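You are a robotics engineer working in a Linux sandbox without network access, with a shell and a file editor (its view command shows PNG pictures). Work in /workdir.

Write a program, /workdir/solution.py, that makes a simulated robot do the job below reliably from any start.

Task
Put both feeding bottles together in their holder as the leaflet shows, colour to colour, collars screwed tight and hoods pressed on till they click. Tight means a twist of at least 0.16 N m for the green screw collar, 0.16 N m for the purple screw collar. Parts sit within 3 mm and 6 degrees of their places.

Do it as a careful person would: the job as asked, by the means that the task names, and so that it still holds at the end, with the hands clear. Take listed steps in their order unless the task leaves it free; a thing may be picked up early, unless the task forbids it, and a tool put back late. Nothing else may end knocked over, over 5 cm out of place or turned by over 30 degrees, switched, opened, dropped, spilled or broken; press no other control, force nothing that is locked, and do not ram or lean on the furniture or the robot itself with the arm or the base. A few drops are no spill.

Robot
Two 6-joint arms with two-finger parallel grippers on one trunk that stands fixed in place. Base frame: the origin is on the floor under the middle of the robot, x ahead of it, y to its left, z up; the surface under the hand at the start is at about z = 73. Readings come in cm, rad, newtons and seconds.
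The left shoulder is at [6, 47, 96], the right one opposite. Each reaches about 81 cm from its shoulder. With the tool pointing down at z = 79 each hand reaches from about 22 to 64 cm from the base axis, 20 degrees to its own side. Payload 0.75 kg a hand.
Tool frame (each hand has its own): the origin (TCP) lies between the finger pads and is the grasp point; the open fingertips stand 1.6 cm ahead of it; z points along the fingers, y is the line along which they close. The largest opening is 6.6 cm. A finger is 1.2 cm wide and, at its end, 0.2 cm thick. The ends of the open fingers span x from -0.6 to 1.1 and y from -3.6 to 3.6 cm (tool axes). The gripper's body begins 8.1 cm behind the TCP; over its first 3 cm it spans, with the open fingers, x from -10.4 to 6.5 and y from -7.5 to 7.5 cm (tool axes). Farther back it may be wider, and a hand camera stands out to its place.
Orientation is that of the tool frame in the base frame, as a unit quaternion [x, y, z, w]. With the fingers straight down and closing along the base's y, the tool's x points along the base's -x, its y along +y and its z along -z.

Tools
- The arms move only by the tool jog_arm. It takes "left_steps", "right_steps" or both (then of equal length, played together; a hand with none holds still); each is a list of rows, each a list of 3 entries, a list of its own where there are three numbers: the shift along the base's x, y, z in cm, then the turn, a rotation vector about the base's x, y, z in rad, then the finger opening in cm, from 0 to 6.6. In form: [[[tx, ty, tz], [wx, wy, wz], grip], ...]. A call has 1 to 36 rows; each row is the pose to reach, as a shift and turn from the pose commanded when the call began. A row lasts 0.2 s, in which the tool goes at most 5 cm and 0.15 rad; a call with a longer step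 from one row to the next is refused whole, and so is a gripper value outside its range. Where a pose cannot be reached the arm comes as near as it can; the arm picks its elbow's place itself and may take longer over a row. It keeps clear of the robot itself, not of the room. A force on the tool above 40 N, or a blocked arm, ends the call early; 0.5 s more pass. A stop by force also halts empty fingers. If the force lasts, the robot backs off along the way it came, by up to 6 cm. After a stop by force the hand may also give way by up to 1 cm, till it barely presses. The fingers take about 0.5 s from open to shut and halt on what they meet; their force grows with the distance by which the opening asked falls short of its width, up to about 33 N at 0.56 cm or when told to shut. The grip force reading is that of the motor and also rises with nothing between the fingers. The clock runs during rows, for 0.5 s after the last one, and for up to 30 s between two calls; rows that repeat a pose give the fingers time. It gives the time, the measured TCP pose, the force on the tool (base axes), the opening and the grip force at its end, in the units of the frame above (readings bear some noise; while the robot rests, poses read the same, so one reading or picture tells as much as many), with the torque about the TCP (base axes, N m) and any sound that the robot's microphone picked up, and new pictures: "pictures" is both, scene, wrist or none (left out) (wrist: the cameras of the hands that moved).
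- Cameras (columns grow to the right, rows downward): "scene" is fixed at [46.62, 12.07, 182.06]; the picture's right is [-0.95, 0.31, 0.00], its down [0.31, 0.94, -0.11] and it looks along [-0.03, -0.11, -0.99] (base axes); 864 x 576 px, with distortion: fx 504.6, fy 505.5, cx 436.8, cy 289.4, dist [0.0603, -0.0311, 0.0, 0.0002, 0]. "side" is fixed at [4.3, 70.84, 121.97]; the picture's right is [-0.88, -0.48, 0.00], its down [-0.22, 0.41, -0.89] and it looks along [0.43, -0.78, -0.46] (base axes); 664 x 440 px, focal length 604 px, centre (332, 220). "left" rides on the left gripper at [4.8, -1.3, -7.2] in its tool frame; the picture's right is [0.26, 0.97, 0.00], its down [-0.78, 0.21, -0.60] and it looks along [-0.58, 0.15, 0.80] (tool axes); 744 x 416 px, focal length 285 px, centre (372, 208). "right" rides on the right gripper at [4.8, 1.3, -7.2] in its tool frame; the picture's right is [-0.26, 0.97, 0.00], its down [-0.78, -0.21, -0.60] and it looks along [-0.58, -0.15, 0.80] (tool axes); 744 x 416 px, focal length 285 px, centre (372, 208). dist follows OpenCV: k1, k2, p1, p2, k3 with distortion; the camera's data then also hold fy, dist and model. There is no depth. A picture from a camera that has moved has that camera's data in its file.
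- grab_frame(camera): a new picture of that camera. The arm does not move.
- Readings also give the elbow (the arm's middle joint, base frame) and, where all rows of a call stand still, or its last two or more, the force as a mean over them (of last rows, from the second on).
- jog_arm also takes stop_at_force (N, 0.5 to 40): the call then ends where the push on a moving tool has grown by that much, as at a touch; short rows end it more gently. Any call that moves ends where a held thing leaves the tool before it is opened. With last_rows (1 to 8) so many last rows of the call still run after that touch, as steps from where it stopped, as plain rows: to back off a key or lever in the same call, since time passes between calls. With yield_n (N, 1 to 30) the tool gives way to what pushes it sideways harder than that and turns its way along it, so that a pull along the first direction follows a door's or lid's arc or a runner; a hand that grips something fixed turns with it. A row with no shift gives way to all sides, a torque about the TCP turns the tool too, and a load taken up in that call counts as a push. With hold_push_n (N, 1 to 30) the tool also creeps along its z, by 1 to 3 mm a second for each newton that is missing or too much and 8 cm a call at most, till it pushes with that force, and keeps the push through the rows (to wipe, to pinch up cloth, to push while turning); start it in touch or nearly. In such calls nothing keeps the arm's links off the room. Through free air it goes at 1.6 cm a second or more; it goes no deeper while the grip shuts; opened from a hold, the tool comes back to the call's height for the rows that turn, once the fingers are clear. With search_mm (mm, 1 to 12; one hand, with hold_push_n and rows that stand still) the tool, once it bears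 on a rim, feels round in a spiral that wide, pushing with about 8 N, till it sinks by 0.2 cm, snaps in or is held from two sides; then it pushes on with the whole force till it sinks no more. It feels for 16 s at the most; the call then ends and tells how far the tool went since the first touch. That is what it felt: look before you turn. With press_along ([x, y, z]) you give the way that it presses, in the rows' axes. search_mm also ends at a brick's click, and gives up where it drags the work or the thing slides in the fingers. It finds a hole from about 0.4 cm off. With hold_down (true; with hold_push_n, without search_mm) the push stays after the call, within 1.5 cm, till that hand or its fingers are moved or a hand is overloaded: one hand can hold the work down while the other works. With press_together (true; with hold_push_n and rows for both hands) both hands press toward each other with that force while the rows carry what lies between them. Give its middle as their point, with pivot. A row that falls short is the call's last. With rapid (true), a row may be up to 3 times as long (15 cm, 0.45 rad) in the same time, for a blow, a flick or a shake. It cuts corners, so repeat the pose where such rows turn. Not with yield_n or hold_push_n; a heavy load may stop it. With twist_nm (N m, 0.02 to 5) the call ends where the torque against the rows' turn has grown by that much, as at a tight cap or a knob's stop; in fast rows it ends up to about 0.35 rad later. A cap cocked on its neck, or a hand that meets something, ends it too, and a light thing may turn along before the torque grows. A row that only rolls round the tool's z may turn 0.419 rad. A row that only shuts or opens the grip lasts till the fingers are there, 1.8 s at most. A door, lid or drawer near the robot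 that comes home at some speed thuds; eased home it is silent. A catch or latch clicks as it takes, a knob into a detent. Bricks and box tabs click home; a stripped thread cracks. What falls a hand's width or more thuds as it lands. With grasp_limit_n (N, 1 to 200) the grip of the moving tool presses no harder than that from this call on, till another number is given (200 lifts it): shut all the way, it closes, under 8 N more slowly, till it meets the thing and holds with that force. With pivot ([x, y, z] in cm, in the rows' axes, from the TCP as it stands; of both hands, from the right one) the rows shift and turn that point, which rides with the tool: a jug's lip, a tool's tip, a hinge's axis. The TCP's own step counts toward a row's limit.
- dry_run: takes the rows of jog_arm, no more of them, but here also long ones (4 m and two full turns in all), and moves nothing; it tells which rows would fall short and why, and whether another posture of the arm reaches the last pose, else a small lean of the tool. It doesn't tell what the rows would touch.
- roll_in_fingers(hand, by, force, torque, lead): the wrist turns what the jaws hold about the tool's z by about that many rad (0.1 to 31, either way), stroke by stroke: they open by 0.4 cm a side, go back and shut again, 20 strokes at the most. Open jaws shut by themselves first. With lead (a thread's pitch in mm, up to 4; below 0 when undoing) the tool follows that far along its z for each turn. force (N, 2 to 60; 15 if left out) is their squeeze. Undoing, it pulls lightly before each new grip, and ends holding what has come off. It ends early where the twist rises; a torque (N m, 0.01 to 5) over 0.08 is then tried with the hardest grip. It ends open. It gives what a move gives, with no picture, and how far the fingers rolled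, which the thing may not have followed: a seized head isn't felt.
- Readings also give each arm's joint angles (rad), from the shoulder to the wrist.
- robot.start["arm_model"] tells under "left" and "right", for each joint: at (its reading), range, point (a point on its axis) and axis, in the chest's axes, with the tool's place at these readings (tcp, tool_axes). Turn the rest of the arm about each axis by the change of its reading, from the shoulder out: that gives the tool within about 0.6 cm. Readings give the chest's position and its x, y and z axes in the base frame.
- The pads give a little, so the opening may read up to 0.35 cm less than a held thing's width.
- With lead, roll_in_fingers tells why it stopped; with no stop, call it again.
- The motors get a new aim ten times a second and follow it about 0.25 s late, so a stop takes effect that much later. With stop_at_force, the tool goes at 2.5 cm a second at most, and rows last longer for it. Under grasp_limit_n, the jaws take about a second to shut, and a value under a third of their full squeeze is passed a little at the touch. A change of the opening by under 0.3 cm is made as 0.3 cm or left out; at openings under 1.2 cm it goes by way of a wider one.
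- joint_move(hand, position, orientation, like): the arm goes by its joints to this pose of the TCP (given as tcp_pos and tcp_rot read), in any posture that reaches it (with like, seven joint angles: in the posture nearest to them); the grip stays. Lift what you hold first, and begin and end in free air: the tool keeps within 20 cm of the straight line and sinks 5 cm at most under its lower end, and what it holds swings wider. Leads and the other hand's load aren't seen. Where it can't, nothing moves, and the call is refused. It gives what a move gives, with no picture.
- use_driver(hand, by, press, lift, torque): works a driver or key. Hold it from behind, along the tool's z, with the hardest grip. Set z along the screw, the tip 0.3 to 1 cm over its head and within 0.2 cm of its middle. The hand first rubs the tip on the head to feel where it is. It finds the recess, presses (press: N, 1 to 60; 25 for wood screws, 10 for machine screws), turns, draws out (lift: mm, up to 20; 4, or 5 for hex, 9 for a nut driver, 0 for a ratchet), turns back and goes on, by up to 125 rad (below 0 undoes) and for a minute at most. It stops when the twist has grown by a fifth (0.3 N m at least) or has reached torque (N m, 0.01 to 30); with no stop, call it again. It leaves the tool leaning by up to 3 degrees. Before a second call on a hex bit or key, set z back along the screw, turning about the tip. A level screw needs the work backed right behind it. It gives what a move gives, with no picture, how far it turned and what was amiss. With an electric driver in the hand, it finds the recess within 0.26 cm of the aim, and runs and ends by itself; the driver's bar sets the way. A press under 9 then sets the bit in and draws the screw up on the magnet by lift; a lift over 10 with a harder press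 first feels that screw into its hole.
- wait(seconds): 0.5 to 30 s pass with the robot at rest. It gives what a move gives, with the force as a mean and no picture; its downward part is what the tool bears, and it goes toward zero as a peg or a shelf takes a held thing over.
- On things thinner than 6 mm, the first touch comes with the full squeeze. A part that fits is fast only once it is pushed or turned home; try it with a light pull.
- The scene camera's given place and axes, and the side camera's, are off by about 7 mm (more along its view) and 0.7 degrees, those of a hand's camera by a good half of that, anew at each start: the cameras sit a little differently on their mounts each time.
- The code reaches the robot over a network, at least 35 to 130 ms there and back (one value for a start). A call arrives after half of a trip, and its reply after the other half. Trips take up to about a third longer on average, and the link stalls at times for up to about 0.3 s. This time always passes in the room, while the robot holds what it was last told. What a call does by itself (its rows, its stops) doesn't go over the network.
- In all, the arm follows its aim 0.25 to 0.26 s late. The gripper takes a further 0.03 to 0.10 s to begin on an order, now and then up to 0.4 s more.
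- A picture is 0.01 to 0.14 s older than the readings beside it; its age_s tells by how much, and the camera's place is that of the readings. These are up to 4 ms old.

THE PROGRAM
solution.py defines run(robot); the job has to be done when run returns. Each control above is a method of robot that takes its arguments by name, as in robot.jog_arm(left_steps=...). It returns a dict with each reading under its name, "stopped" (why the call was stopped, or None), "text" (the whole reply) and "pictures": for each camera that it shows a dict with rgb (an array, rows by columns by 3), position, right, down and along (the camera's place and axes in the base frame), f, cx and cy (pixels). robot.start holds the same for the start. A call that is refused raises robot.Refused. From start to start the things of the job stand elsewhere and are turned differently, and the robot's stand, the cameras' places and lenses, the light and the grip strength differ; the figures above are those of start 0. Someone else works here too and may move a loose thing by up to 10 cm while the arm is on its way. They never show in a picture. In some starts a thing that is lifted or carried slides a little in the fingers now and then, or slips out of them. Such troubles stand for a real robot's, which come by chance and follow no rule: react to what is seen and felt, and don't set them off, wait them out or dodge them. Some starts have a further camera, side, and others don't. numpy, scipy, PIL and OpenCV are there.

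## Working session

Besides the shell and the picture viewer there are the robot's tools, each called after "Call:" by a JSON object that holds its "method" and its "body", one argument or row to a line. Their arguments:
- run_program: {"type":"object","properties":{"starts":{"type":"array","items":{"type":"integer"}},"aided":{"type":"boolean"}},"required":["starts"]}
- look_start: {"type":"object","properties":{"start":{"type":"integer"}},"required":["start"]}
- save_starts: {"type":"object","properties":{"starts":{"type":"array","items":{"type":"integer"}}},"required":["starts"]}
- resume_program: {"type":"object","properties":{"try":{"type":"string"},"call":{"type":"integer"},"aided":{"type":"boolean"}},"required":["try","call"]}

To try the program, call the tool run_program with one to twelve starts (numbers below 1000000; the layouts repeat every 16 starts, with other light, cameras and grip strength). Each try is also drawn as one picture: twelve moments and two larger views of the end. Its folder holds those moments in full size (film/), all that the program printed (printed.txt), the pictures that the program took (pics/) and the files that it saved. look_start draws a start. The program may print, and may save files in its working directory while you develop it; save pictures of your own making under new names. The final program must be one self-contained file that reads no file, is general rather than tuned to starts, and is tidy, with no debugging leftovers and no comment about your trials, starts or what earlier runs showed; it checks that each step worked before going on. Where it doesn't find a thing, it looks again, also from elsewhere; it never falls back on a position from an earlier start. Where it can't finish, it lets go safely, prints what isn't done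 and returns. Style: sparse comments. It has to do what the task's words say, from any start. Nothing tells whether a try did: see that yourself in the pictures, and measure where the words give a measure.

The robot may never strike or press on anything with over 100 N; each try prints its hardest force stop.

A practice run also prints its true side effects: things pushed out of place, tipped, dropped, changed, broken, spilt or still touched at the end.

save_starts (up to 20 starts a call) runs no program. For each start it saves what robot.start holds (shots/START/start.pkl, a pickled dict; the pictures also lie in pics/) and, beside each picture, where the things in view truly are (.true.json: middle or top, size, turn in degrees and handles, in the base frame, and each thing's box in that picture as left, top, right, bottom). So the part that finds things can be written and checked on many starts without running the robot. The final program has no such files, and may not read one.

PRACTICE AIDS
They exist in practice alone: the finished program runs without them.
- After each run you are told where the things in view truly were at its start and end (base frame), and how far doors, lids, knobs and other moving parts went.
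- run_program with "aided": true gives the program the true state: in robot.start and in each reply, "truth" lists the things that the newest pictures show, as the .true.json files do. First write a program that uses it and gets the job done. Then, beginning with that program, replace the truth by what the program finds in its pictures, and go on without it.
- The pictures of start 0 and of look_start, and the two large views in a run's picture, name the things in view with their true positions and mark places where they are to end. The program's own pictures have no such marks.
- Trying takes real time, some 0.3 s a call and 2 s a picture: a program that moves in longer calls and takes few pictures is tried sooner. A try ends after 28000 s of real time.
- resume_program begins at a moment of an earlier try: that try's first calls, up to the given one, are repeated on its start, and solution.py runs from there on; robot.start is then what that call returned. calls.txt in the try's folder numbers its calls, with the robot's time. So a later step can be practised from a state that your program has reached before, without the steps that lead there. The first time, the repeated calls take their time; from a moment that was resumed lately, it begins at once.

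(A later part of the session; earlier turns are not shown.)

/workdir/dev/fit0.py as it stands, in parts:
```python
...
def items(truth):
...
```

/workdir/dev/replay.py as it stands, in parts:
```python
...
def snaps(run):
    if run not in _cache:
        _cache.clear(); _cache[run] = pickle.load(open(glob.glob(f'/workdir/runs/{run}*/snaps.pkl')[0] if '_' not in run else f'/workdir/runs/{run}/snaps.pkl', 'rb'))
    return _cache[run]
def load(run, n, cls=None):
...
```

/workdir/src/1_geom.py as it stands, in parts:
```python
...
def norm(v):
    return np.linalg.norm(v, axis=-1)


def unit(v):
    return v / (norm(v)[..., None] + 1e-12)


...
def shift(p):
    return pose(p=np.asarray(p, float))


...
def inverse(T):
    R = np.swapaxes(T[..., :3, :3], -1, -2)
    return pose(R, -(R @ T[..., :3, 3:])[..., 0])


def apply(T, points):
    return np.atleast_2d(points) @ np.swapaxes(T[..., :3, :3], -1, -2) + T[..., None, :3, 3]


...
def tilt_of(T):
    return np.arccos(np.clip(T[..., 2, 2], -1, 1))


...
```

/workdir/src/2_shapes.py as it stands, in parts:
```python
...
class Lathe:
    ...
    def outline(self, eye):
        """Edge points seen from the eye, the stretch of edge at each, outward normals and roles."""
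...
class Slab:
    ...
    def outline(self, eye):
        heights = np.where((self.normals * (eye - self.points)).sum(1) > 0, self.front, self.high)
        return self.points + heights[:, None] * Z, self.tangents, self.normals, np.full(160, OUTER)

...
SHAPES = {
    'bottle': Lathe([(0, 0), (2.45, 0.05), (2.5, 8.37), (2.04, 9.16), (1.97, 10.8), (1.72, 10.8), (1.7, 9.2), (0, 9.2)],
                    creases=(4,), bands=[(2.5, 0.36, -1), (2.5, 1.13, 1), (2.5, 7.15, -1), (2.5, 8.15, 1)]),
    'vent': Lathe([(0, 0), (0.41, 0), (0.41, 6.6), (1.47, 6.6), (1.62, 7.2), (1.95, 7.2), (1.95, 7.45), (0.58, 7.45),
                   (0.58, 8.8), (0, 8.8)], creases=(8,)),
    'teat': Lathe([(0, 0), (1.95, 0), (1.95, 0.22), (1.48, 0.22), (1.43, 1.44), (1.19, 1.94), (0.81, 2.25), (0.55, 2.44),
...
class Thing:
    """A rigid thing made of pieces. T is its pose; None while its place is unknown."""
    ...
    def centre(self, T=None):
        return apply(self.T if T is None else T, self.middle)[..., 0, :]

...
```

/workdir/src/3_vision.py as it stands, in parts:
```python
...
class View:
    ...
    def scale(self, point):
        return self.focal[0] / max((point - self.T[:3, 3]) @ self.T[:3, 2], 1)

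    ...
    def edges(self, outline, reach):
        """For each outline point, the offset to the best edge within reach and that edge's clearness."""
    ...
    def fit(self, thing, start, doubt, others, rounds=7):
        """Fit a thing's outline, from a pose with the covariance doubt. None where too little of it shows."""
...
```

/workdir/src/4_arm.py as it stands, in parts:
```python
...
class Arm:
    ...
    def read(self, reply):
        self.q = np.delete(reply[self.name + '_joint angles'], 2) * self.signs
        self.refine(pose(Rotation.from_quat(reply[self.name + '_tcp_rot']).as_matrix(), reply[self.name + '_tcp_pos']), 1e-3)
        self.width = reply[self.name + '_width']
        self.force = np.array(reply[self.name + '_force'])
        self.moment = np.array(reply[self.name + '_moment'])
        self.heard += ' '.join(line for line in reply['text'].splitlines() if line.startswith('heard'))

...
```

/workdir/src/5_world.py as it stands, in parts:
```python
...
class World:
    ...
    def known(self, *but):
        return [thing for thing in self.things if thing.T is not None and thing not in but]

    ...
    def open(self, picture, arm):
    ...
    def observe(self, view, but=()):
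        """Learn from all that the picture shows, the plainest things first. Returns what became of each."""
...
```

```bash
cd /workdir; cat src/7_job*; cat dev/debug.py; cat dev/tl.sh dev/ed.py dev/replay.py dev/build.sh
```

```text
# ---------------------------------------------------------------- the job

class Job(Planner):

    def __init__(self, robot):
        super().__init__(robot)
        self.done = []

    def travel(self, arm, q):
        for other in self.arms:
            if other is not arm and q is not arm.home:
                self.park(other)
        if not arm.synced:
            arm.sync()
        arm.follow(self.route(arm, q))

    def park(self, arm):
        if abs(arm.q - arm.home).max() > 0.1:
            self.travel(arm, arm.home)

    def look(self, arm, *things, roam=False):
        """Take a picture, learn from all in it and make sure of some things. Returns whether these were seen."""
        view = self.picture(arm)
        self.observe(view, things)
        seen = all([self.inspect(view, thing, roam and thing is not arm.held) for thing in things])
        if arm.held and not self.holds(arm):
            raise Trouble(f'the {arm.held} is not in the hand')
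        return seen

    def holds(self, arm):
        self.carry(arm)
        return arm.width > arm.grip.width - 0.6 and arm.held.distance(apply(arm.tool(), PAD))[0] < (
            2.5 if arm.held is self.holder else 0.8)

    def overview(self):
        """Let the scene camera find what is missing or has been moved."""
        for arm in self.arms:
            self.park(arm)
        view = self.picture()
        first = self.table is None
        if first:
            self.map_table(view)
        for thing, seen in self.observe(view).items():
            if seen is False:
                self.inspect(view, thing)
        for thing in self.things:
            if thing.T is None:
                self.search(view, thing)
        if first:
            self.add_pegs(view)

    def survey(self):
        """Find everything and learn the true geometry of both arms from views in varied postures."""
        self.overview()
        for thing in self.known():
            if thing.kind in RESTS:
                self.loosen(thing, LOOSE['part'] / 2)
        for arm in self.arms:
            near = [thing.centre() for thing in self.known(self.leaflet) if thing.centre()[1] * arm.side > 0]
            middle = np.mean(near or [arm.shoulder + [40, -15 * arm.side, -20]], 0)
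            holder = middle if self.holder.T is None else self.holder.centre()
            for point, roll, lean in ((middle, 0, 0), (middle, 1.5, 0), (middle, 0, 0.6), (middle, -1.5, 0),
                                      (middle, -2.7, 0), (holder, -0.8, 0), ((middle + holder) / 2, 0.8, 0.3)):
                q = self.overlook(arm, point, roll * arm.side, lean)
                if q is not None:
                    self.travel(arm, q)
                    self.look(arm)

    def find(self, thing):
        self.overview()
        for reach, swing in zip(*grid([45, 62, 32], [0.7, 0.2, -0.3, 1.1])):
            for arm in self.arms:
                if thing.T is not None:
                    return
                point = arm.shoulder * [1, 1, 0] + turn(2, -arm.side * swing) @ [reach, 0, TABLE]
                q = self.overlook(arm, point, 0)
                if q is not None:
                    self.travel(arm, q)
                    view = self.picture(arm)
                    self.observe(view)
                    self.search(view, thing)
        if thing.T is None:
            raise Trouble(f'the {thing} is not to be found')

    def base_of(self, kind, colour):
        return self.holder if kind == 'bottle' else self.parts['bottle', colour]

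    def seat_of(self, kind, colour):
        base = self.base_of(kind, colour)
        return base.T @ shift(RINGS[colour] * (base is self.holder) + SEATS[kind].height * Z)

    def misfit(self, part, seat):
        """How far a part is off a seat: sideways, in height and in tilt."""
        T = inverse(seat) @ part.T
        away = part.centre(T) - part.middle
        return norm(away[:2]), away[2], tilt_of(T)

    def pick(self, thing, goals, base=None):
        """Take a thing in hand so that it can be brought to one of the goals, or nearer. Returns the plan."""
        seen = False
        for attempt in range(6):
            if thing.T is None:
                self.find(thing)
            plan = self.plan(thing, goals, base)
            if plan is None:
                arm, seen = self.nearest(thing.centre()), False
                q = self.overlook(arm, thing.centre(), attempt % 3 - 1)
                if q is not None:
                    self.travel(arm, q)
                    self.look(arm, thing, roam=True)
                continue
            arm, gate = plan.arm, thing.T @ plan.grasp @ shift(-BACK * Z)
            away = difference(gate, arm.tool())
            if seen and norm(away[:3]) < 1.5 and norm(away[3:]) < 0.2:
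                break
            arm.opening = plan.grip.opening
            self.travel(arm, arm.solve(gate)[0])
            seen = self.look(arm, thing, roam=True)
            if not seen:
                thing.T = None
            elif tilt_of(thing.T) < 0.09 and thing.kind in RESTS:
                for ground in (TABLE, TABLE + 0.8):
                    if abs(thing.T[2, 3] - ground) < 0.3:
                        self.level(thing, ground)
        else:
            raise Trouble(f'there is no way to take the {thing}')
        target = thing.T @ plan.grasp
        arm.settle(gate, tolerance=0.2)
        arm.move(target @ shift(-1.2 * Z))
        if not self.look(arm, thing) or norm(difference(thing.T @ plan.grasp, target)[:3]) > 0.7:
            raise Trouble(f'the {thing} was not where the hand went')
        target = thing.T @ plan.grasp
        arm.settle(target @ shift(-1.2 * Z), PAD, 0.1)
        arm.move(target, speed=0.4)
        arm.settle(target, PAD, 0.13)
        arm.jaws(plan.grip.shut, plan.grip.force)
        if abs(arm.width - plan.grip.width) > 0.4:
            raise Trouble(f'the grip on the {thing} is wrong')
        self.carry(arm)
        self.loosen(thing, [0.08, 0.08, 0.04, 0.02, 0.02, 0.02])
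        arm.held, arm.grip = thing, plan.grip
        arm.reload(thing is self.holder)
        arm.move(lift(4.5 if thing.kind == 'vent' else 3) @ arm.tool())
        self.look(arm, thing)
        return plan

    def aimed(self, arm, goal):
        """The tool pose that brings the held thing to a goal, without turning it about its own axis."""
        self.carry(arm)
        M = inverse(goal) @ arm.held.T
        spin = np.arctan2(M[1, 0] - M[0, 1], M[0, 0] + M[1, 1]) if arm.held.kind in RESTS else 0
        return goal @ pose(turn(2, spin)) @ inverse(arm.held.T) @ arm.tool()

    def hover(self, arm, goal, base):
        """Carry the held thing to the free air over its goal, with a look at its base on the way."""
        thing, seen = arm.held, base is None
        clear = SEATS[base and thing.kind].clear
        for _ in range(4):
            self.carry(arm)
            tools = goal() @ spins(thing.kind) @ inverse(thing.T) @ arm.tool()
            cost = self.rate(arm, tools, arm.grip.opening, clear, [thing, base])
            if not np.isfinite(cost.min()):
                raise Trouble(f'the {thing} cannot be brought to its place as it is held')
            gate, before = lift(clear) @ tools[cost.argmin()], goal()
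            if seen:
                return self.travel(arm, arm.solve(gate)[0])
            self.travel(arm, self.vantage(arm, base, gate))
            seen = self.look(arm, base, thing) and norm(difference(goal(), before)[:3]) < 1.5
        raise Trouble(f'the place for the {thing} could not be made out')

    def sink(self, arm, target, rim):
        """Go down to a tool pose in short steps. Returns False where the load is caught on the rim."""
        for height in np.linspace(rim + 0.3, -0.1, 2 + round(rim / 0.45))[1:]:
            arm.move(lift(height) @ target, speed=0.15, free=False)
            above = arm.tool()[2, 3] - target[2, 3]
            if above - height > (0.35 if above > rim - 0.4 else 0.7):
                break
        return above < max(rim - 0.4, 0.3)

    def put(self, arm, goal, base=None):
        """Set the held thing down at its goal. Where it catches on a rim, lift it a little and aim anew."""
        self.hover(arm, goal, base)
        thing, seat = arm.held, SEATS[base and arm.held.kind]
        watched = [base, thing] if base else [thing]
        self.look(arm, *watched)
        arm.settle(lift(seat.clear) @ self.aimed(arm, goal()), tolerance=0.2)
        for _ in range(10):
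            arm.move(lift(seat.rim + 0.3) @ self.aimed(arm, goal()), speed=0.5)
            if not self.look(arm, *watched) and base:
                raise Trouble(f'the {thing} is not seen over its place')
            target, foot = self.aimed(arm, goal()), (inverse(arm.tool()) @ thing.T)[:3, 3]
            arm.settle(lift(seat.rim + 0.3) @ target, foot, 0.06 if base else 0.2)
            if self.sink(arm, target, seat.rim) or not base:
                seen = self.look(arm, *watched)
                aside, above, tilt = self.misfit(thing, goal())
                if not base or seen and aside < 0.35 and above < 0.45 and tilt < 0.12:
                    return
        raise Trouble(f'the {thing} does not go into its place')

    def empty(self, arm):
        thing, arm.held = arm.held, None
        if thing.kind == 'teat':
            thing.squash(Z, 1)
        arm.reload(thing is self.holder)
        return thing

    def let_go(self, arm):
        self.carry(arm)
        self.loosen(self.empty(arm), [0.15, 0.15, 0.2, 0.04, 0.04, 0.04])
        arm.jaws(arm.grip.opening)
        arm.move(arm.tool() @ shift(-BACK * Z))

    def seated(self, arm, part, colour, drop=0.0):
        """Look at a part from two sides and tell whether it sits in its place."""
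        base = self.base_of(part.kind, colour)
        self.look(arm, base, part)
        self.travel(arm, self.vantage(arm, part, arm.tool()))
        seen = self.look(arm, base, part)
        seat = lift(-drop) @ self.seat_of(part.kind, colour)
        _, above, tilt = self.misfit(part, seat)
        if not seen or not -0.45 < above < 0.25 or tilt > 0.09:
            return False
        self.level(part, seat[2, 3])
        return self.misfit(part, seat)[0] < 0.25

    def set_holder(self):
        goals = self.holder_goals()
        if len(goals):
            plan = self.pick(self.holder, goals)
            self.put(plan.arm, lambda: plan.goal)
            self.let_go(plan.arm)
            self.level(self.holder, TABLE)
            self.look(plan.arm, self.holder)

    def screw(self, collar, colour):
        """Turn the collar down in strokes, pressing so that the bottle does not turn along."""
        bottle = self.parts['bottle', colour]

        def tools():
            return bottle.T @ lift(SEATS['collar'].height + 1.9) @ SPINS @ pose(turn(1, np.pi))

        arm = self.nearest(bottle.centre())
        q, room = arm.solve(tools())
        start = abs(q[:, 5] + 2.6).argmin()
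        if room[start] < -0.05:
            raise Trouble(f'the {collar} is out of reach')
        arm.opening = 6.6
        self.travel(arm, arm.solve(tools()[start] @ shift(-5.5 * Z))[0])
        self.look(arm, bottle, collar)
        arm.move(tools()[start])
        for stroke in range(3):
            self.look(arm, bottle, collar)
            arm.settle(lift(-0.2 * min(stroke, 2)) @ tools()[start])
            rest = arm.q
            arm.jaws(0)
            for _ in range(4):
                arm.press(22)
            for _ in range(4):
                arm.roll(1.3)
            arm.jaws(6.6)
            arm.drive([rest * [1, 1, 1, 1, 1, 0] + arm.q * [0, 0, 0, 0, 0, 1]], free=False)
            if stroke < 2:
                arm.roll(rest[5] - arm.q[5])
        arm.move(arm.tool() @ shift(-BACK * Z))
        return arm

    def snap(self, arm):
        arm.heard, rest = '', arm.q
        for force in (6, 12, 17, 22, 27, 31, 34):
            arm.press(force)
            if 'snap' in arm.heard or 'click' in arm.heard:
                break
        arm.drive([rest], free=False)

    def fetch(self, part, colour):
        """Get a part in hand as it is needed, setting it down and taking it anew where one grasp won't do."""
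        for _ in range(4):
            self.overview()
            seat = self.seat_of(part.kind, colour)
            plan = self.pick(part, [seat], self.base_of(part.kind, colour))
            if plan.goal is seat:
                return plan.arm
            self.put(plan.arm, lambda: plan.goal)
            self.let_go(plan.arm)
        raise Trouble(f'the {part} cannot be taken as it is needed')

    def fit_part(self, kind, colour):
        twins = [self.parts[kind, each] for each in SETS]
        if kind in ('vent', 'teat') and colour == SETS[0] and all(twin.T is not None for twin in twins):
            self.parts.update(zip([(kind, each) for each in SETS], sorted(twins, key=lambda twin: -twin.T[1, 3])))
        part, base = self.parts[kind, colour], self.base_of(kind, colour)
        arm = next((arm for arm in self.arms if arm.held is part), None) or self.fetch(part, colour)
        self.loosen(base, NUDGE / 8)
        self.put(arm, lambda: self.seat_of(kind, colour), base)
        if kind == 'hood':
            self.snap(arm)
        self.let_go(arm)
        if not self.seated(arm, part, colour, 0.1 * (kind == 'hood')):
            raise Trouble(f'the {part} does not sit right')
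        drop = {'collar': 0.45, 'hood': 0.1}.get(kind, 0)
        if kind == 'collar':
            arm = self.screw(part, colour)
            self.loosen(part, [0.05, 0.05, 0.4, 0.02, 0.02, 0.02])
            if not self.seated(arm, part, colour, drop):
                raise Trouble(f'the {part} is not screwed down')
        if kind == 'bottle':
            self.mounted.append(part)
        else:
            base.pieces.append(Piece(SHAPES[kind], part.colour, lift(SEATS[kind].height - drop)))
            self.things.remove(part)
        self.done.append(part)

    def recover(self):
        """After a mishap, see what the hands still hold and draw them back into free air."""
        for arm in self.arms:
            if not arm.synced:
                arm.sync()
            if arm.held and (arm.lost or not self.holds(arm)):
                self.empty(arm).T = None
            arm.lost = False
            if arm.held:
                arm.move(lift(4) @ arm.tool())
            elif self.clearance(apply(arm.tool(), hand_points(arm.width)), []) < 3:
                arm.jaws(6.6)
                arm.move(arm.tool() @ shift(-BACK * Z))

    def persist(self, step, *args):
        for attempt in range(6):
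            try:
                if attempt:
                    self.recover()
                return step(*args)
            except Trouble as trouble:
                failure = trouble
        raise failure

    def run(self):
        for arm in self.arms:
            arm.sync()
        self.persist(self.survey)
        self.persist(self.set_holder)
        for kind in ORDER:
            for colour in SETS:
                self.persist(self.fit_part, kind, colour)
        for arm in self.arms:
            self.persist(self.park, arm)


def run(robot):
    Job(robot).run()


# ---- debugging harness (not part of the final program)
import pickle, time, traceback, functools
LOGF = open('log.txt', 'w'); STATE = dict(n=0, depth=0, truth={}, job=None, view=None, snaps=[], time=0, pic=0)
np.set_printoptions(precision=2, suppress=True, linewidth=200)
def say(*a): print(f"{STATE['n']:3d} " + ' ' * STATE['depth'], *a, file=LOGF, flush=True)
class Proxy:
    def __init__(s, r): s.r = r; s.start = r.start; s.Refused = r.Refused
    def __getattr__(s, name):
        f = getattr(s.r, name)
        def call(**k):
            r = f(**k); STATE['n'] += 1; STATE['time'] = r.get('time', STATE['time'])
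            if r.get('truth'): STATE['truth'] = r['truth']
            if r.get('stopped'): say('STOPPED', r['stopped'])
            for l in r['text'].splitlines():
                if l.startswith('heard'): say('HEARD', l)
            return r
        return call
def nm(x):
    if isinstance(x, Thing): return x.colour[0] + x.kind[:3]
    if isinstance(x, Arm): return x.name[0].upper()
    if isinstance(x, Plan): return f'plan({x.cost:.1f} {nm(x.arm)} tip{x.grip.tip} lean{np.degrees(tilt_of(x.grasp @ pose(turn(1, np.pi)))):.0f} goal{x.goal[:3, 3]} tilt{np.degrees(tilt_of(x.goal)):.0f})'
    if isinstance(x, (str, bool, int, np.bool_)) or x is None: return str(x)
    if isinstance(x, float): return f'{x:.2f}'
    if isinstance(x, tuple): return '(' + ' '.join(nm(y) for y in x) + ')'
    return ''
def trace(cls, name, enter=False, after=None):
    f = getattr(cls, name)
    @functools.wraps(f)
    def g(self, *a, **k):
        head = name + ' ' + ' '.join(filter(None, map(nm, ([self] if cls is Arm else []) + list(a))))
        if enter: say('>', head); STATE['depth'] += 1
        try: r = f(self, *a, **k)
        except Trouble as e:
            if enter: say('TROUBLE', e)
            raise
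        finally:
            if enter: STATE['depth'] -= 1
        if not enter or after or r is not None: say('<' if enter else '', head, '=', nm(r) if r is not None else '', after(self, *a, **k) if after else '')
        return r
    setattr(cls, name, g)
KEY = {'holder': 'holder', 'bottle': 'banded', 'vent': 'vent', 'teat': 'amber', 'collar': 'collar', 'hood': 'hood'}
def true_of(t):
    c = [x for x in STATE['truth'] if KEY.get(t.kind, '#') in x['name'] and (t.colour not in SETS or t.colour in x['name'])]
    if not c or t.T is None: return ''
    m = apply(t.T, Z * (t.pieces[0].shape.high / 2 if t.kind in RESTS else 1.75))[0]
    x = min(c, key=lambda x: norm(np.array(x['centre']) - m))
    return f"true {x['centre']} {x['tilt']} err {(m - x['centre']) * 10}"
_fit = View.fit
def fit_(self, thing, *a, **k):
    r = _fit(self, thing, *a, **k); thing.last = r; return r
View.fit = fit_
def insp(w, view, t, roam=True):
    f = t.last; sd = np.sqrt(np.diag(w.P)[t.slot])
    return (f'{f.score:.2f}/{f.share:.2f} tw{f.twist[:3] * 10}' if f else '') + f' at {t.T[:3, 3]} tilt {np.degrees(tilt_of(t.T)):.1f} ' + true_of(t)
_observe = World.observe
def observe_(self, view, but=()):
    r = _observe(self, view, but)
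    say(f"pic{STATE['pic']}", nm(view.arm), ' '.join(f"{nm(t)}{'' if ok else '!'}{t.last.score * 100:.0f}" for t, ok in r.items() if ok is not None))
    return r
World.observe = observe_
_adopt = World.adopt
def adopt_(self, view, t, fits, mark):
    old = t.T; r = _adopt(self, view, t, fits, mark)
    if r and old is not None: say('ADOPT', nm(t), f'mark {mark:.2f}', difference(t.T, old) * [1, 1, 1, 57, 57, 57])
    return r
World.adopt = adopt_
def dump_view():
    v = STATE['view']
    if v is not None:
        im = cv2.resize(np.clip(v.image[..., ::-1] * 150, 0, 255).astype(np.uint8), None, fx=2, fy=2, interpolation=cv2.INTER_CUBIC)
        for t, o in v.drawn:
            for a, k in zip(o.pixels, o.roles): cv2.circle(im, tuple(np.round(((a + .5) * 2 - .5) * 8).astype(int)), 8, [(0, 0, 255), (0, 255, 255), (255, 0, 255)][int(k)], -1, cv2.LINE_AA, 3)
        cv2.imwrite(f"v{v.number:03d}.jpg", im, [1, 85]); STATE['view'] = None
_open = World.open
def open_(self, picture, arm):
    dump_view(); v = _open(self, picture, arm); STATE['pic'] = v.number = STATE['n']; v.drawn = []; STATE['view'] = v
    index = {id(s): k for k, s in SHAPES.items()}
    STATE['snaps'].append(dict(n=STATE['n'], picture={**picture, 'rgb': cv2.imencode('.png', picture['rgb'])[1]}, arm=arm and arm.name, mounted=[t.slot.start for t in self.mounted], P=self.P.astype(np.float64).copy(),
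        arms=[dict(q=a.q, errors=a.errors, mount=a.mount, width=a.width, held=a.held and a.held.slot.start) for a in self.arms], scene=self.scene_errors, truth=STATE['truth'],
        balances={(k and k.name): list(b) for k, b in self.balances.items()}, table=self.table,
        things=[(t.slot.start, t.T, [(index[id(p.shape)], p.colour, p.offset) for p in t.pieces]) for t in self.things]))
    return v
World.open = open_
def drawn(f):
    def g(self, *a, **k):
        r = f(self, *a, **k); v = STATE['view']
        if v is not None: v.drawn = [(t, v.outline(t, t.T, self.known(t))) for t in self.known()]
        return r
    return g
Job.look = drawn(Job.look); Job.overview = drawn(Job.overview)
def moved(arm, T, *a, **k): return f'miss {difference(arm.tool(), T) * [10, 10, 10, 57, 57, 57]} F{arm.force[2]:.0f}'
def state(arm, *a, **k): return f'w{arm.width} at {arm.tool()[:3, 3]} F{arm.force} M{arm.moment} q5 {arm.q[5]:.2f}'
trace(World, 'inspect', after=insp); trace(Planner, 'plan'); trace(Job, 'misfit')
trace(Arm, 'move', after=moved); trace(Arm, 'settle', after=moved)
trace(Job, 'travel', after=lambda j, arm, q: f'{arm.tool()[:3, 3]} q{arm.q} miss {(arm.q - q) * 1e3}')
for n in ('jaws', 'press', 'roll'): trace(Arm, n, after=state)
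for n in 'survey find pick hover put sink let_go seated set_holder screw snap fit_part recover'.split():
    if hasattr(Job, n): trace(Job, n, enter=True)
SENDS = []
_send = Arm.send
def send_(self, commands, **k):
    q0, c0 = self.q, self.command
    try: _send(self, commands, **k)
    finally: SENDS.append(dict(n=STATE['n'], arm=self.name, q0=q0, c0=c0, commands=np.array(commands), q=self.q, c=self.command, held=self.held and self.held.kind, play=self.play.copy(), force=self.force, moment=self.moment, width=self.width, errors=self.errors, jaws=bool(k)))
Arm.send = send_
_run = run
def run(robot):
    t0 = time.process_time()
    try: _run(Proxy(robot))
    except Exception:
        say(traceback.format_exc(-2)); print(traceback.format_exc()[-90:])
    finally:
        pickle.dump(SENDS, open('sends.pkl', 'wb')); dump_view(); pickle.dump(STATE['snaps'], open('snaps.pkl', 'wb')); say('END cpu', time.process_time() - t0, 'robot time', STATE['time'])
#!/bin/bash
# tl.sh run from to [grep -v pattern]
awk -v a=$2 -v b=$3 '$1+0>=a && $1+0<=b && $1 ~ /^[0-9]+$/' /workdir/runs/$1*/log.txt | grep -v -E "${4:-ZZZ}" | sed -E 's/ +/ /g; s/\[ /[/g; s/inspect (\w+) (True|False) =/i \1/' | cut -c1-170
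def sub(f, a, b):
    f = '/workdir/' + f; s = open(f).read(); assert s.count(a) == 1, (f, a, s.count(a)); open(f, 'w').write(s.replace(a, b))
def between(f, a, b, new):
    """replace from marker a up to (not including) marker b; b None = end of file"""
    f = '/workdir/' + f; s = open(f).read(); assert s.count(a) == 1, (f, a, s.count(a)); i = s.index(a); j = len(s) if b is None else s.index(b, i + 1)
    open(f, 'w').write(s[:i] + new + s[j:])
import glob, pickle, json, sys
exec(''.join(open(f).read() for f in sorted(glob.glob('/workdir/src/[0-9]*.py'))))
np.set_printoptions(precision=2, suppress=True, linewidth=200)
class Stub:
    start = pickle.load(open('/workdir/shots/0/start.pkl', 'rb'))
_cache = {}
def snaps(run):
    if run not in _cache:
        _cache.clear(); _cache[run] = pickle.load(open(glob.glob(f'/workdir/runs/{run}*/snaps.pkl')[0] if '_' not in run else f'/workdir/runs/{run}/snaps.pkl', 'rb'))
    return _cache[run]
def load(run, n, cls=None):
    s = n if isinstance(n, dict) else next(s for s in snaps(run) if s['n'] == n)
    w = (cls or Job)(Stub); by = {t.slot.start: t for t in w.things}; w.things = []
    for slot, T, pieces in s['things']:
        t = by[slot]; t.T = T; t.pieces = [Piece(SHAPES[k], c, o) for k, c, o in pieces]; w.things.append(t)
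    for a, d in zip(w.arms, s['arms']):
        a.q = a.anchor = a.command = d['q']; a.errors, a.mount, a.width = d['errors'], d['mount'], d['width']; a.opening = a.width; a.held = by.get(d['held'])
        if a.held: a.grip = GRIPS[a.held.kind][0]
    names = {None: None, 'left': w.arms[0], 'right': w.arms[1]}
    w.P, w.scene_errors, w.table = s['P'].copy(), s['scene'], s['table']; w.balances = {names[k]: list(v) for k, v in s['balances'].items()}
    w.mounted = [by[k] for k in s.get('mounted', [])]
    pic = {**s['picture'], 'rgb': cv2.imdecode(s['picture']['rgb'], 1)}; arm = names[s['arm']]
    v = View(pic, w.balances[arm], False); v.arm, v.given = arm, v.T; w.aim(v); w.truth = s['truth']; w.pic = pic
    if arm: arm.view = v
    return w, v
def overlay(v, outlines, k=2):
    im = cv2.resize(np.clip(v.image[..., ::-1] * 150, 0, 255).astype(np.uint8), None, fx=k, fy=k, interpolation=cv2.INTER_CUBIC)
    for o in outlines:
        for a, r in zip(o.pixels, o.roles): cv2.circle(im, tuple(np.round(((a + .5) * k - .5) * 8).astype(int)), 8, [(0, 0, 255), (0, 255, 255), (255, 0, 255)][int(r)], -1, cv2.LINE_AA, 3)
    return im
#!/bin/bash
cd /workdir; cat src/[0-9]*.py > solution.py
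[ "$1" = debug ] && cat dev/debug.py >> solution.py
python3 -m py_compile solution.py && rm -rf __pycache__ && wc -l solution.py
```

View /workdir/start0/pics/000_scene.png

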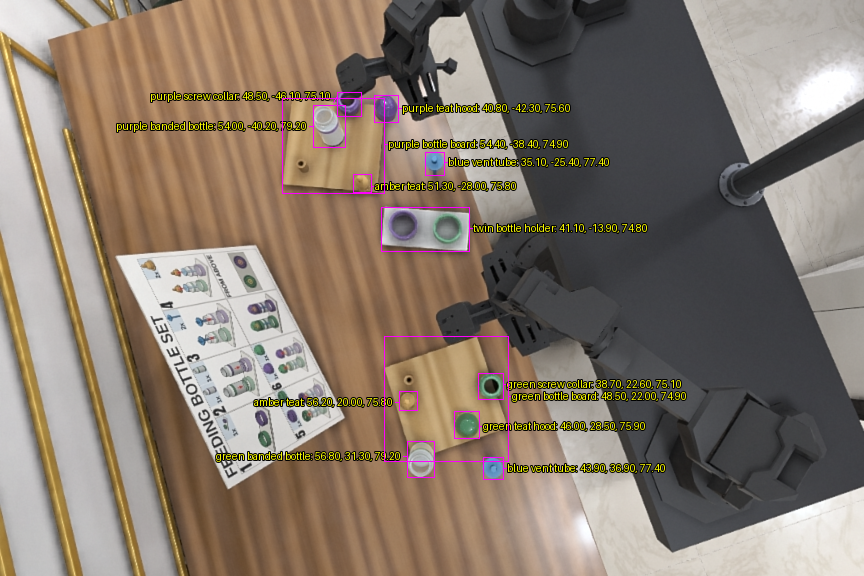

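```bash
cd /workdir; ls runs runs/025* | head -60; dev/tl.sh 025 0 10000 | tail -60; ls dev
```

```text
runs:
002_start0
003_start11
003_start15
003_start9
004_start9
005_start9
006_start15
007_start15
008_start15
009_start15
010_start15
011_start15
012_start15
013_start15
014_start15
015_start15
016_start15
017_start16
017_start17
017_start18
017_start19
017_start20
017_start21
017_start22
017_start23
018_start0
018_start15
019_start0
019_start15
019_start9
020_start0
020_start15
020_start9
021_start15
022_start15
023_start15
024_start15
025_start0
025_start15
025_start9

runs/025_start0:
calls.txt
film
film.png
log.txt
pics
printed.txt
sends.pkl
snaps.pkl
solution.py
v005.jpg
v007.jpg
v009.jpg
v011.jpg
v013.jpg
v015.jpg
v017.jpg
v019.jpg
513 > fit_part collar green
513 > put L gbot
513 > hover L gbot
514 travel L = [34.06 -6.52 92.85] q[-1.19 0.97 0.48 0.31 1.58 1.89] miss [1.5 66.84 -129.38 6.81 62.13 12.97]
515 pic515 L whol66 bboa97 pbot46 phoo!30
515 i gbot True 0.49/0.48 tw[0.45 1.6 -3.82] at [34.25 3.04 74.11] tilt 0.1 true [34.3, 3.0, 79.5] 0 err [-0.56 0.28 0.08]
515 i gcol True 0.56/0.99 tw[-0.09 0.11 0.06] at [34.58 -6.52 91.04] tilt 0.4 true [34.6, -6.5, 92.3] 1 err [-0.29 -0.28 0.64]
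516 travel L = [33.16 3.99 92.13] q[-1.13 0.6 1.18 0.32 1.41 1.36] miss [3.09 -58.07 122.34 -6.06 -68.24 -6.82]
517 pic517 L whol83 bboa68 pbot48 phoo74
517 i gbot True 0.43/0.42 tw[-0.21 -0.19 -2.18] at [34.24 3.04 74.11] tilt 0.1 true [34.3, 3.0, 79.5] 0 err [-0.65 0.33 0.07]
517 i gcol True 0.61/0.99 tw[0.1 0.11 -0.27] at [33.58 4.28 90.28] tilt 0.4 true [33.7, 4.2, 91.5] 0 err [-1.17 0.83 1.02]
519 settle L = miss [-0.28 0.66 0.34 -0.49 0.59 -0.07] F-1
520 move L = miss [-0.47 -0.64 3.84 -0.21 -0.04 0.28] F1
521 pic521 L whol86 bboa74 pbot45 phoo91
521 i gbot False 0.11/0.29 tw[-4.74 3.08 0. ] at [34.24 3.04 74.11] tilt 0.1 true [34.3, 3.0, 79.5] 0 err [-0.64 0.33 0.07]
521 i gcol True 0.53/1.00 tw[-0.04 -0.16 0.09] at [34.12 2.91 86.15] tilt 0.2 true [34.2, 2.9, 87.4] 1 err [-0.82 0.17 0.77]
521 TROUBLE the green collar is not seen over its place
521 TROUBLE the green collar is not seen over its place
521 > recover 
522 move L = miss [1.14 -0.19 -1.65 0.18 0.05 0.03] F-3
522 > fit_part collar green
522 > put L gbot
522 > hover L gbot
523 travel L = [24.76 9.18 92.83] q[-1.26 0.33 1.61 0.32 1.31 1.17] miss [5.33 -21.34 30.2 -1.99 -21.54 -1.76]
524 pic524 L whol81 bboa58 pbot49 phoo88
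524 i gbot True 0.45/0.55 tw[0.74 -0.98 -3.04] at [34.22 3.05 74.1 ] tilt 0.1 true [34.3, 3.0, 79.5] 0 err [-0.89 0.41 0.05]
524 i gcol True 0.54/0.96 tw[0.1 0.1 -0.13] at [25.19 9.43 90.98] tilt 0.6 true [25.3, 9.4, 92.2] 0 err [-1.18 0.43 1.01]
525 travel L = [33.72 2.64 92.72] q[-1.14 0.6 1.17 0.34 1.36 1.59] miss [-2.76 20.36 -31.16 4.13 26.01 -1.55]
526 pic526 L whol84 bboa81 pbot46
526 i gbot True 0.54/0.35 tw[-0.1 -0.22 -2.58] at [34.22 3.05 74.1 ] tilt 0.1 true [34.3, 3.0, 79.5] 0 err [-0.86 0.37 0.04]
526 i gcol True 0.59/0.98 tw[-0.06 0.01 0.06] at [34.2 2.83 90.87] tilt 0.8 true [34.3, 2.8, 92.1] 1 err [-0.95 0.12 1. ]
527 settle L = miss [1.37 0.48 -0.05 0.44 -0.43 0.36] F0
528 move L = miss [-1.15 -1.27 1.69 -0.42 0.17 -0.22] F1
529 pic529 L whol79 bboa57 pbot51 phoo71
529 i gbot False 0.14/0.28 tw[-5.85 3.38 0.2 ] at [34.22 3.05 74.1 ] tilt 0.1 true [34.3, 3.0, 79.5] 0 err [-0.87 0.36 0.04]
529 i gcol True 0.56/1.00 tw[-0.13 -0.12 0.05] at [34. 2.87 85.91] tilt 0.3 true [34.1, 2.8, 87.1] 0 err [-0.99 0.74 1.4 ]
529 TROUBLE the green collar is not seen over its place
529 TROUBLE the green collar is not seen over its place
529 > recover 
530 move L = miss [0.26 1. -3.91 0.28 0.13 -0.28] F-2
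530 > fit_part collar green
530 > put L gbot
530 > hover L gbot
531 travel L = [24.6 12.32 95.02] q[-1.24 0.15 1.79 0.35 1.21 1.42] miss [3.19 -22.86 23.29 -0.86 -11.44 1.21]
532 pic532 L whol78 bboa57 pbot52 phoo51
532 i gbot True 0.45/0.55 tw[0.57 -0.96 -1.88] at [34.22 3.04 74.1 ] tilt 0.1 true [34.3, 3.0, 79.5] 0 err [-0.9 0.3 0.04]
532 i gcol True 0.51/0.94 tw[0.18 0.09 -0.12] at [25.12 12.47 93.15] tilt 0.9 true [25.2, 12.4, 94.4] 1 err [-0.99 0.77 0.79]
533 travel L = [33.43 2.61 92.48] q[-1.13 0.53 1.29 0.31 1.22 1.84] miss [-6.96 19.07 -21.74 -0.81 14.98 -5.8 ]
534 pic534 L whol82 bboa89 pbot47 phoo62
534 i gbot True 0.46/0.32 tw[-0.15 -0.02 -1.72] at [34.21 3.04 74.1 ] tilt 0.1 true [34.3, 3.0, 79.5] 0 err [-0.93 0.32 0.03]
534 i gcol True 0.58/0.98 tw[-0.04 -0.04 0.28] at [33.92 2.63 90.62] tilt 0.7 true [34.0, 2.6, 91.9] 1 err [-0.67 0.18 0.44]
536 settle L = miss [-0.1 -0.26 -0.69 0.45 -0.37 0.84] F-1
537 move L = miss [-1.22 0.46 2.59 -0.07 -0.22 0.06] F1
538 pic538 L whol81 bboa76 pbot53 phoo64
538 i gbot False 0.13/0.31 tw[4.35 -1.03 0.56] at [34.21 3.04 74.1 ] tilt 0.1 true [34.3, 3.0, 79.5] 0 err [-0.93 0.32 0.03]
538 i gcol True 0.55/1.00 tw[-0.12 -0.04 -0.1 ] at [34. 3.04 85.98] tilt 0.2 true [34.1, 3.0, 87.2] 1 err [-1.05 0.41 1.02]
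538 TROUBLE the green collar is not seen over its place
538 TROUBLE the green collar is not seen over its place
538 Traceback (most recent call last):
538 END cpu 85.290791604 robot time 774.3
ba.pkl
ba.py
build.sh
cal1.py
cal2.pkl
cal2.py
cal9.py
cals.py
closeups.py
crop.py
debug.py
ed.py
err.pkl
errfit.py
errmodel.py
fit0.py
kin0.py
mot0.py
replay.py
sheet.py
t_plan.py
t_scene.py
t_shots.py
t_survey.py
tl.sh
util.py
```

```bash
cd /workdir; cat > dev/t_bias.py <<'EOF'
exec(open('/workdir/dev/replay.py').read())
import collections
kinds = sys.argv[1].split(','); runs = sys.argv[2:]
acc = collections.defaultdict(list); tw = collections.defaultdict(list)
for run in runs:
    for s in snaps(run):
        if not s['arm']: continue
        w = None
        for slot, T, pieces in s['things']:
            if T is None or not any(p[0] in kinds for p in pieces): continue
            if any(a['held'] == slot for a in s['arms']) or tilt_of(T) > 0.06: continue
            if w is None: w, v = load(run, s); w.observe(v, [t for t in w.known() if t.kind in kinds or len(t.pieces) > 1 and t.kind == 'bottle'])
            t = next(t for t in w.things if t.slot.start == slot)
            for p in t.pieces:
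                k = next(k for k in SHAPES if SHAPES[k] is p.shape)
                if k not in kinds: continue
                one = Thing(k, p.colour); M = t.T @ p.offset
                if len(t.pieces) == 1:
                    z = min((73, 73.8, 74.1, 77.7, 85.2, 84.15, 85.8), key=lambda z: abs(z - M[2, 3]))
                    if abs(z - M[2, 3]) > 0.35: continue
                else: z = M[2, 3]
                M = shift([M[0, 3], M[1, 3], z]); one.T = M
                d = norm(one.centre() - v.T[:3, 3])
                if d > 24: continue
                others = w.known(t)
                if len(t.pieces) > 1:
                    rest = Thing('bottle', t.colour, [q for q in t.pieces if q is not p]); rest.T = t.T; others.append(rest)
                f = v.fit(one, M, np.diag([.15, .15, 1e-3, 1e-4, 1e-4, 1e-4]) ** 2, others)
                if not f or f.score < 0.35 or f.share < 0.4: continue
                g = v.fit(one, f.T, np.diag([.3, .3, .3, .05, .05, .05]) ** 2, others)
                ray = unit(one.centre() - v.T[:3, 3])
                tw[k, z > 76].append([g.twist[:3] @ ray / d * 100, np.degrees(tilt_of(g.T)), g.score, f.score])
                o = v.outline(one, f.T, others); off, clear = v.edges(o, 3)
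                loc = apply(inverse(f.T), o.points)
                for a, b, c, r in zip(loc, off, clear, o.roles):
                    if c > 0.5: acc[k, z > 76, round(norm(a[:2]) * 5) / 5, round(a[2] * 4) / 4, int(r)].append(b / v.scale(one.centre()))
for k, x in sorted(tw.items()): print(k, len(x), 'depth% tilt score lev', np.median(x, 0), np.std(x, 0))
for k, x in sorted(acc.items(), key=lambda i: (i[0][0], i[0][1], i[0][3], i[0][2])):
    if len(x) > 40: print(k[:2], [float(a) for a in k[2:]], len(x), f'{np.median(x) * 10:.2f} mm')
EOF
python3 dev/t_bias.py teat,vent 025_start0 025_start15 025_start9; python3 - <<'EOF'
import pickle,numpy as np
np.set_printoptions(precision=3,suppress=True,linewidth=200)
for r in ('0','9','15'):
    S=pickle.load(open(f'/workdir/runs/025_start{r}/sends.pkl','rb'))
    print(r,max((abs(s['commands'][:36,5]-s['c0'][5]).max()) for s in S))
S=pickle.load(open('/workdir/runs/025_start15/sends.pkl','rb'))
for s in S[-13:]: print(s['n'],(s['c']-s['q'])*1e3,s['q'][5],s['force'],s['moment'],s['width'])
EOF
```

```text
('teat', False) 43 depth% tilt score lev [0.65 0.7  0.61 0.59] [0.42 0.55 0.11 0.09]
('teat', True) 49 depth% tilt score lev [1.53 0.6  0.61 0.51] [0.66 0.42 0.09 0.11]
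('vent', False) 17 depth% tilt score lev [0.42 0.54 0.66 0.65] [0.27 0.7  0.13 0.12]
('vent', True) 43 depth% tilt score lev [0.54 1.8  0.7  0.68] [0.51 0.94 0.09 0.09]
('teat', False) [2.0, 0.0, 0.0] 623 -0.08 mm
('teat', False) [2.0, 0.25, 0.0] 840 -0.01 mm
('teat', False) [1.4, 0.75, 1.0] 77 -0.01 mm
('teat', False) [1.4, 1.0, 1.0] 47 -0.09 mm
('teat', False) [1.4, 1.25, 1.0] 69 -0.15 mm
('teat', False) [1.4, 1.5, 1.0] 561 -0.10 mm
('teat', False) [1.4, 1.5, 0.0] 257 -0.07 mm
('teat', False) [1.2, 2.0, 0.0] 134 0.01 mm
('teat', False) [0.6, 2.5, 1.0] 41 -0.10 mm
('teat', False) [0.6, 2.75, 1.0] 45 -0.04 mm
('teat', False) [0.6, 3.0, 1.0] 76 -0.04 mm
('teat', False) [0.6, 3.25, 0.0] 95 -0.07 mm
('teat', False) [0.6, 3.25, 1.0] 281 -0.14 mm
('teat', False) [0.6, 3.5, 0.0] 82 0.03 mm
('teat', False) [0.6, 3.75, 0.0] 392 -0.28 mm
('teat', False) [0.6, 3.75, 1.0] 44 -0.01 mm
('teat', True) [2.0, 0.0, 0.0] 510 -0.49 mm
('teat', True) [1.4, 0.25, 1.0] 43 -0.01 mm
('teat', True) [2.0, 0.25, 0.0] 753 -0.34 mm
('teat', True) [1.4, 0.5, 1.0] 53 -0.01 mm
('teat', True) [1.4, 0.75, 1.0] 100 -0.01 mm
('teat', True) [1.4, 1.0, 1.0] 50 -0.05 mm
('teat', True) [1.4, 1.25, 1.0] 96 -0.10 mm
('teat', True) [1.4, 1.5, 1.0] 481 0.00 mm
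('teat', True) [1.4, 1.5, 0.0] 282 -0.12 mm
('teat', True) [1.4, 1.75, 0.0] 47 -0.10 mm
('teat', True) [1.2, 2.0, 0.0] 168 -0.10 mm
('teat', True) [0.6, 2.5, 1.0] 55 -0.03 mm
('teat', True) [0.6, 2.75, 1.0] 61 -0.11 mm
('teat', True) [0.6, 3.0, 1.0] 103 -0.06 mm
('teat', True) [0.6, 3.25, 1.0] 259 -0.11 mm
('teat', True) [0.6, 3.25, 0.0] 99 -0.24 mm
('teat', True) [0.6, 3.5, 0.0] 93 -0.11 mm
('teat', True) [0.6, 3.75, 0.0] 460 -0.13 mm
('vent', False) [0.4, 0.0, 0.0] 104 -0.16 mm
('vent', False) [2.0, 7.25, 0.0] 351 -0.06 mm
('vent', False) [2.0, 7.5, 0.0] 630 -0.04 mm
('vent', False) [0.6, 8.75, 1.0] 293 0.07 mm
('vent', True) [2.0, 7.25, 1.0] 178 -0.02 mm
('vent', True) [2.0, 7.25, 0.0] 916 -0.03 mm
('vent', True) [0.6, 7.5, 1.0] 47 0.00 mm
('vent', True) [2.0, 7.5, 0.0] 1253 -0.03 mm
('vent', True) [0.6, 7.75, 1.0] 46 0.02 mm
('vent', True) [0.6, 8.0, 1.0] 92 -0.01 mm
('vent', True) [0.6, 8.25, 1.0] 53 0.05 mm
('vent', True) [0.6, 8.75, 1.0] 524 0.13 mm
('vent', np.True_) [0.6, 8.75, 0.0] 138 -0.90 mm
0 1.8512864825797628
9 2.1948015088352224
15 5.222504707916663
327 [  3.625 -41.743  72.527 -13.143 -65.516   9.444] -2.515841852570398 [-0.9  0.2  1.2] [0.03 0.   0.02] 6.58
328 [  3.085 -44.077  76.862 -13.276 -70.495   6.807] -2.513205369733084 [-3.5  4.3 -0.6] [-0.08 -0.04  0.06] 4.88
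329 [  3.504 -15.027  87.252 -15.234 -65.676   7.2  ] -2.5135982142421236 [ 1.8 -2.2 14.9] [0.09 0.2  0.01] 4.88
330 [  3.681   4.03   97.911 -15.449 -67.255   5.906] -2.512304353239822 [-2.7  1.2 20.2] [-0.13 -0.04  0.01] 4.88
331 [  3.83   12.362  93.187 -15.694 -57.938   5.443] -2.511840569160052 [ 2.5 -3.8 25.5] [0.09 0.07 0.01] 4.88
332 [  3.846   2.314  89.215 -15.541 -60.601   5.45 ] -2.511848224717675 [ 0.  -1.4 18.7] [-0.01 -0.05  0.03] 4.86
333 [  6.042  21.554  49.918 -19.949 -22.668  22.71 ] -1.2291076463705508 [-2.   0.7 18.6] [0.01 0.02 0.08] 4.86
334 [-5.245 27.654 34.705  6.547 -5.461 -2.541] 0.0961429402984041 [-0.8  0.8 18.7] [0.06 0.04 0.04] 4.86
335 [-14.051   9.865  64.769  24.826 -38.888 -16.444] 1.410045928509123 [-1.   1.8 17.5] [-0.04 -0.01  0.09] 4.84
336 [ -9.139 -13.183 106.461  12.52  -80.168  -4.072] 2.6976738340802835 [-0.5 -1.7 16.9] [-0.03  0.07  0.1 ] 4.84
337 [ -9.176 -12.637 106.757  13.266 -80.023  -4.167] 2.6977686497456 [-0.6  0.3 -0.2] [ 0.01 -0.01  0.02] 6.56
338 [-14.607 -18.206 -12.95   13.935  28.347 -13.061] 2.7066628553462646 [ 3.9 -5.8 -0.3] [0.04 0.   0.05] 6.56
338 [-14.607 -18.206 -12.95   13.935  28.347 -13.061] 2.7066628553462646 [ 3.9 -5.8 -0.3] [0.04 0.   0.05] 6.56
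```

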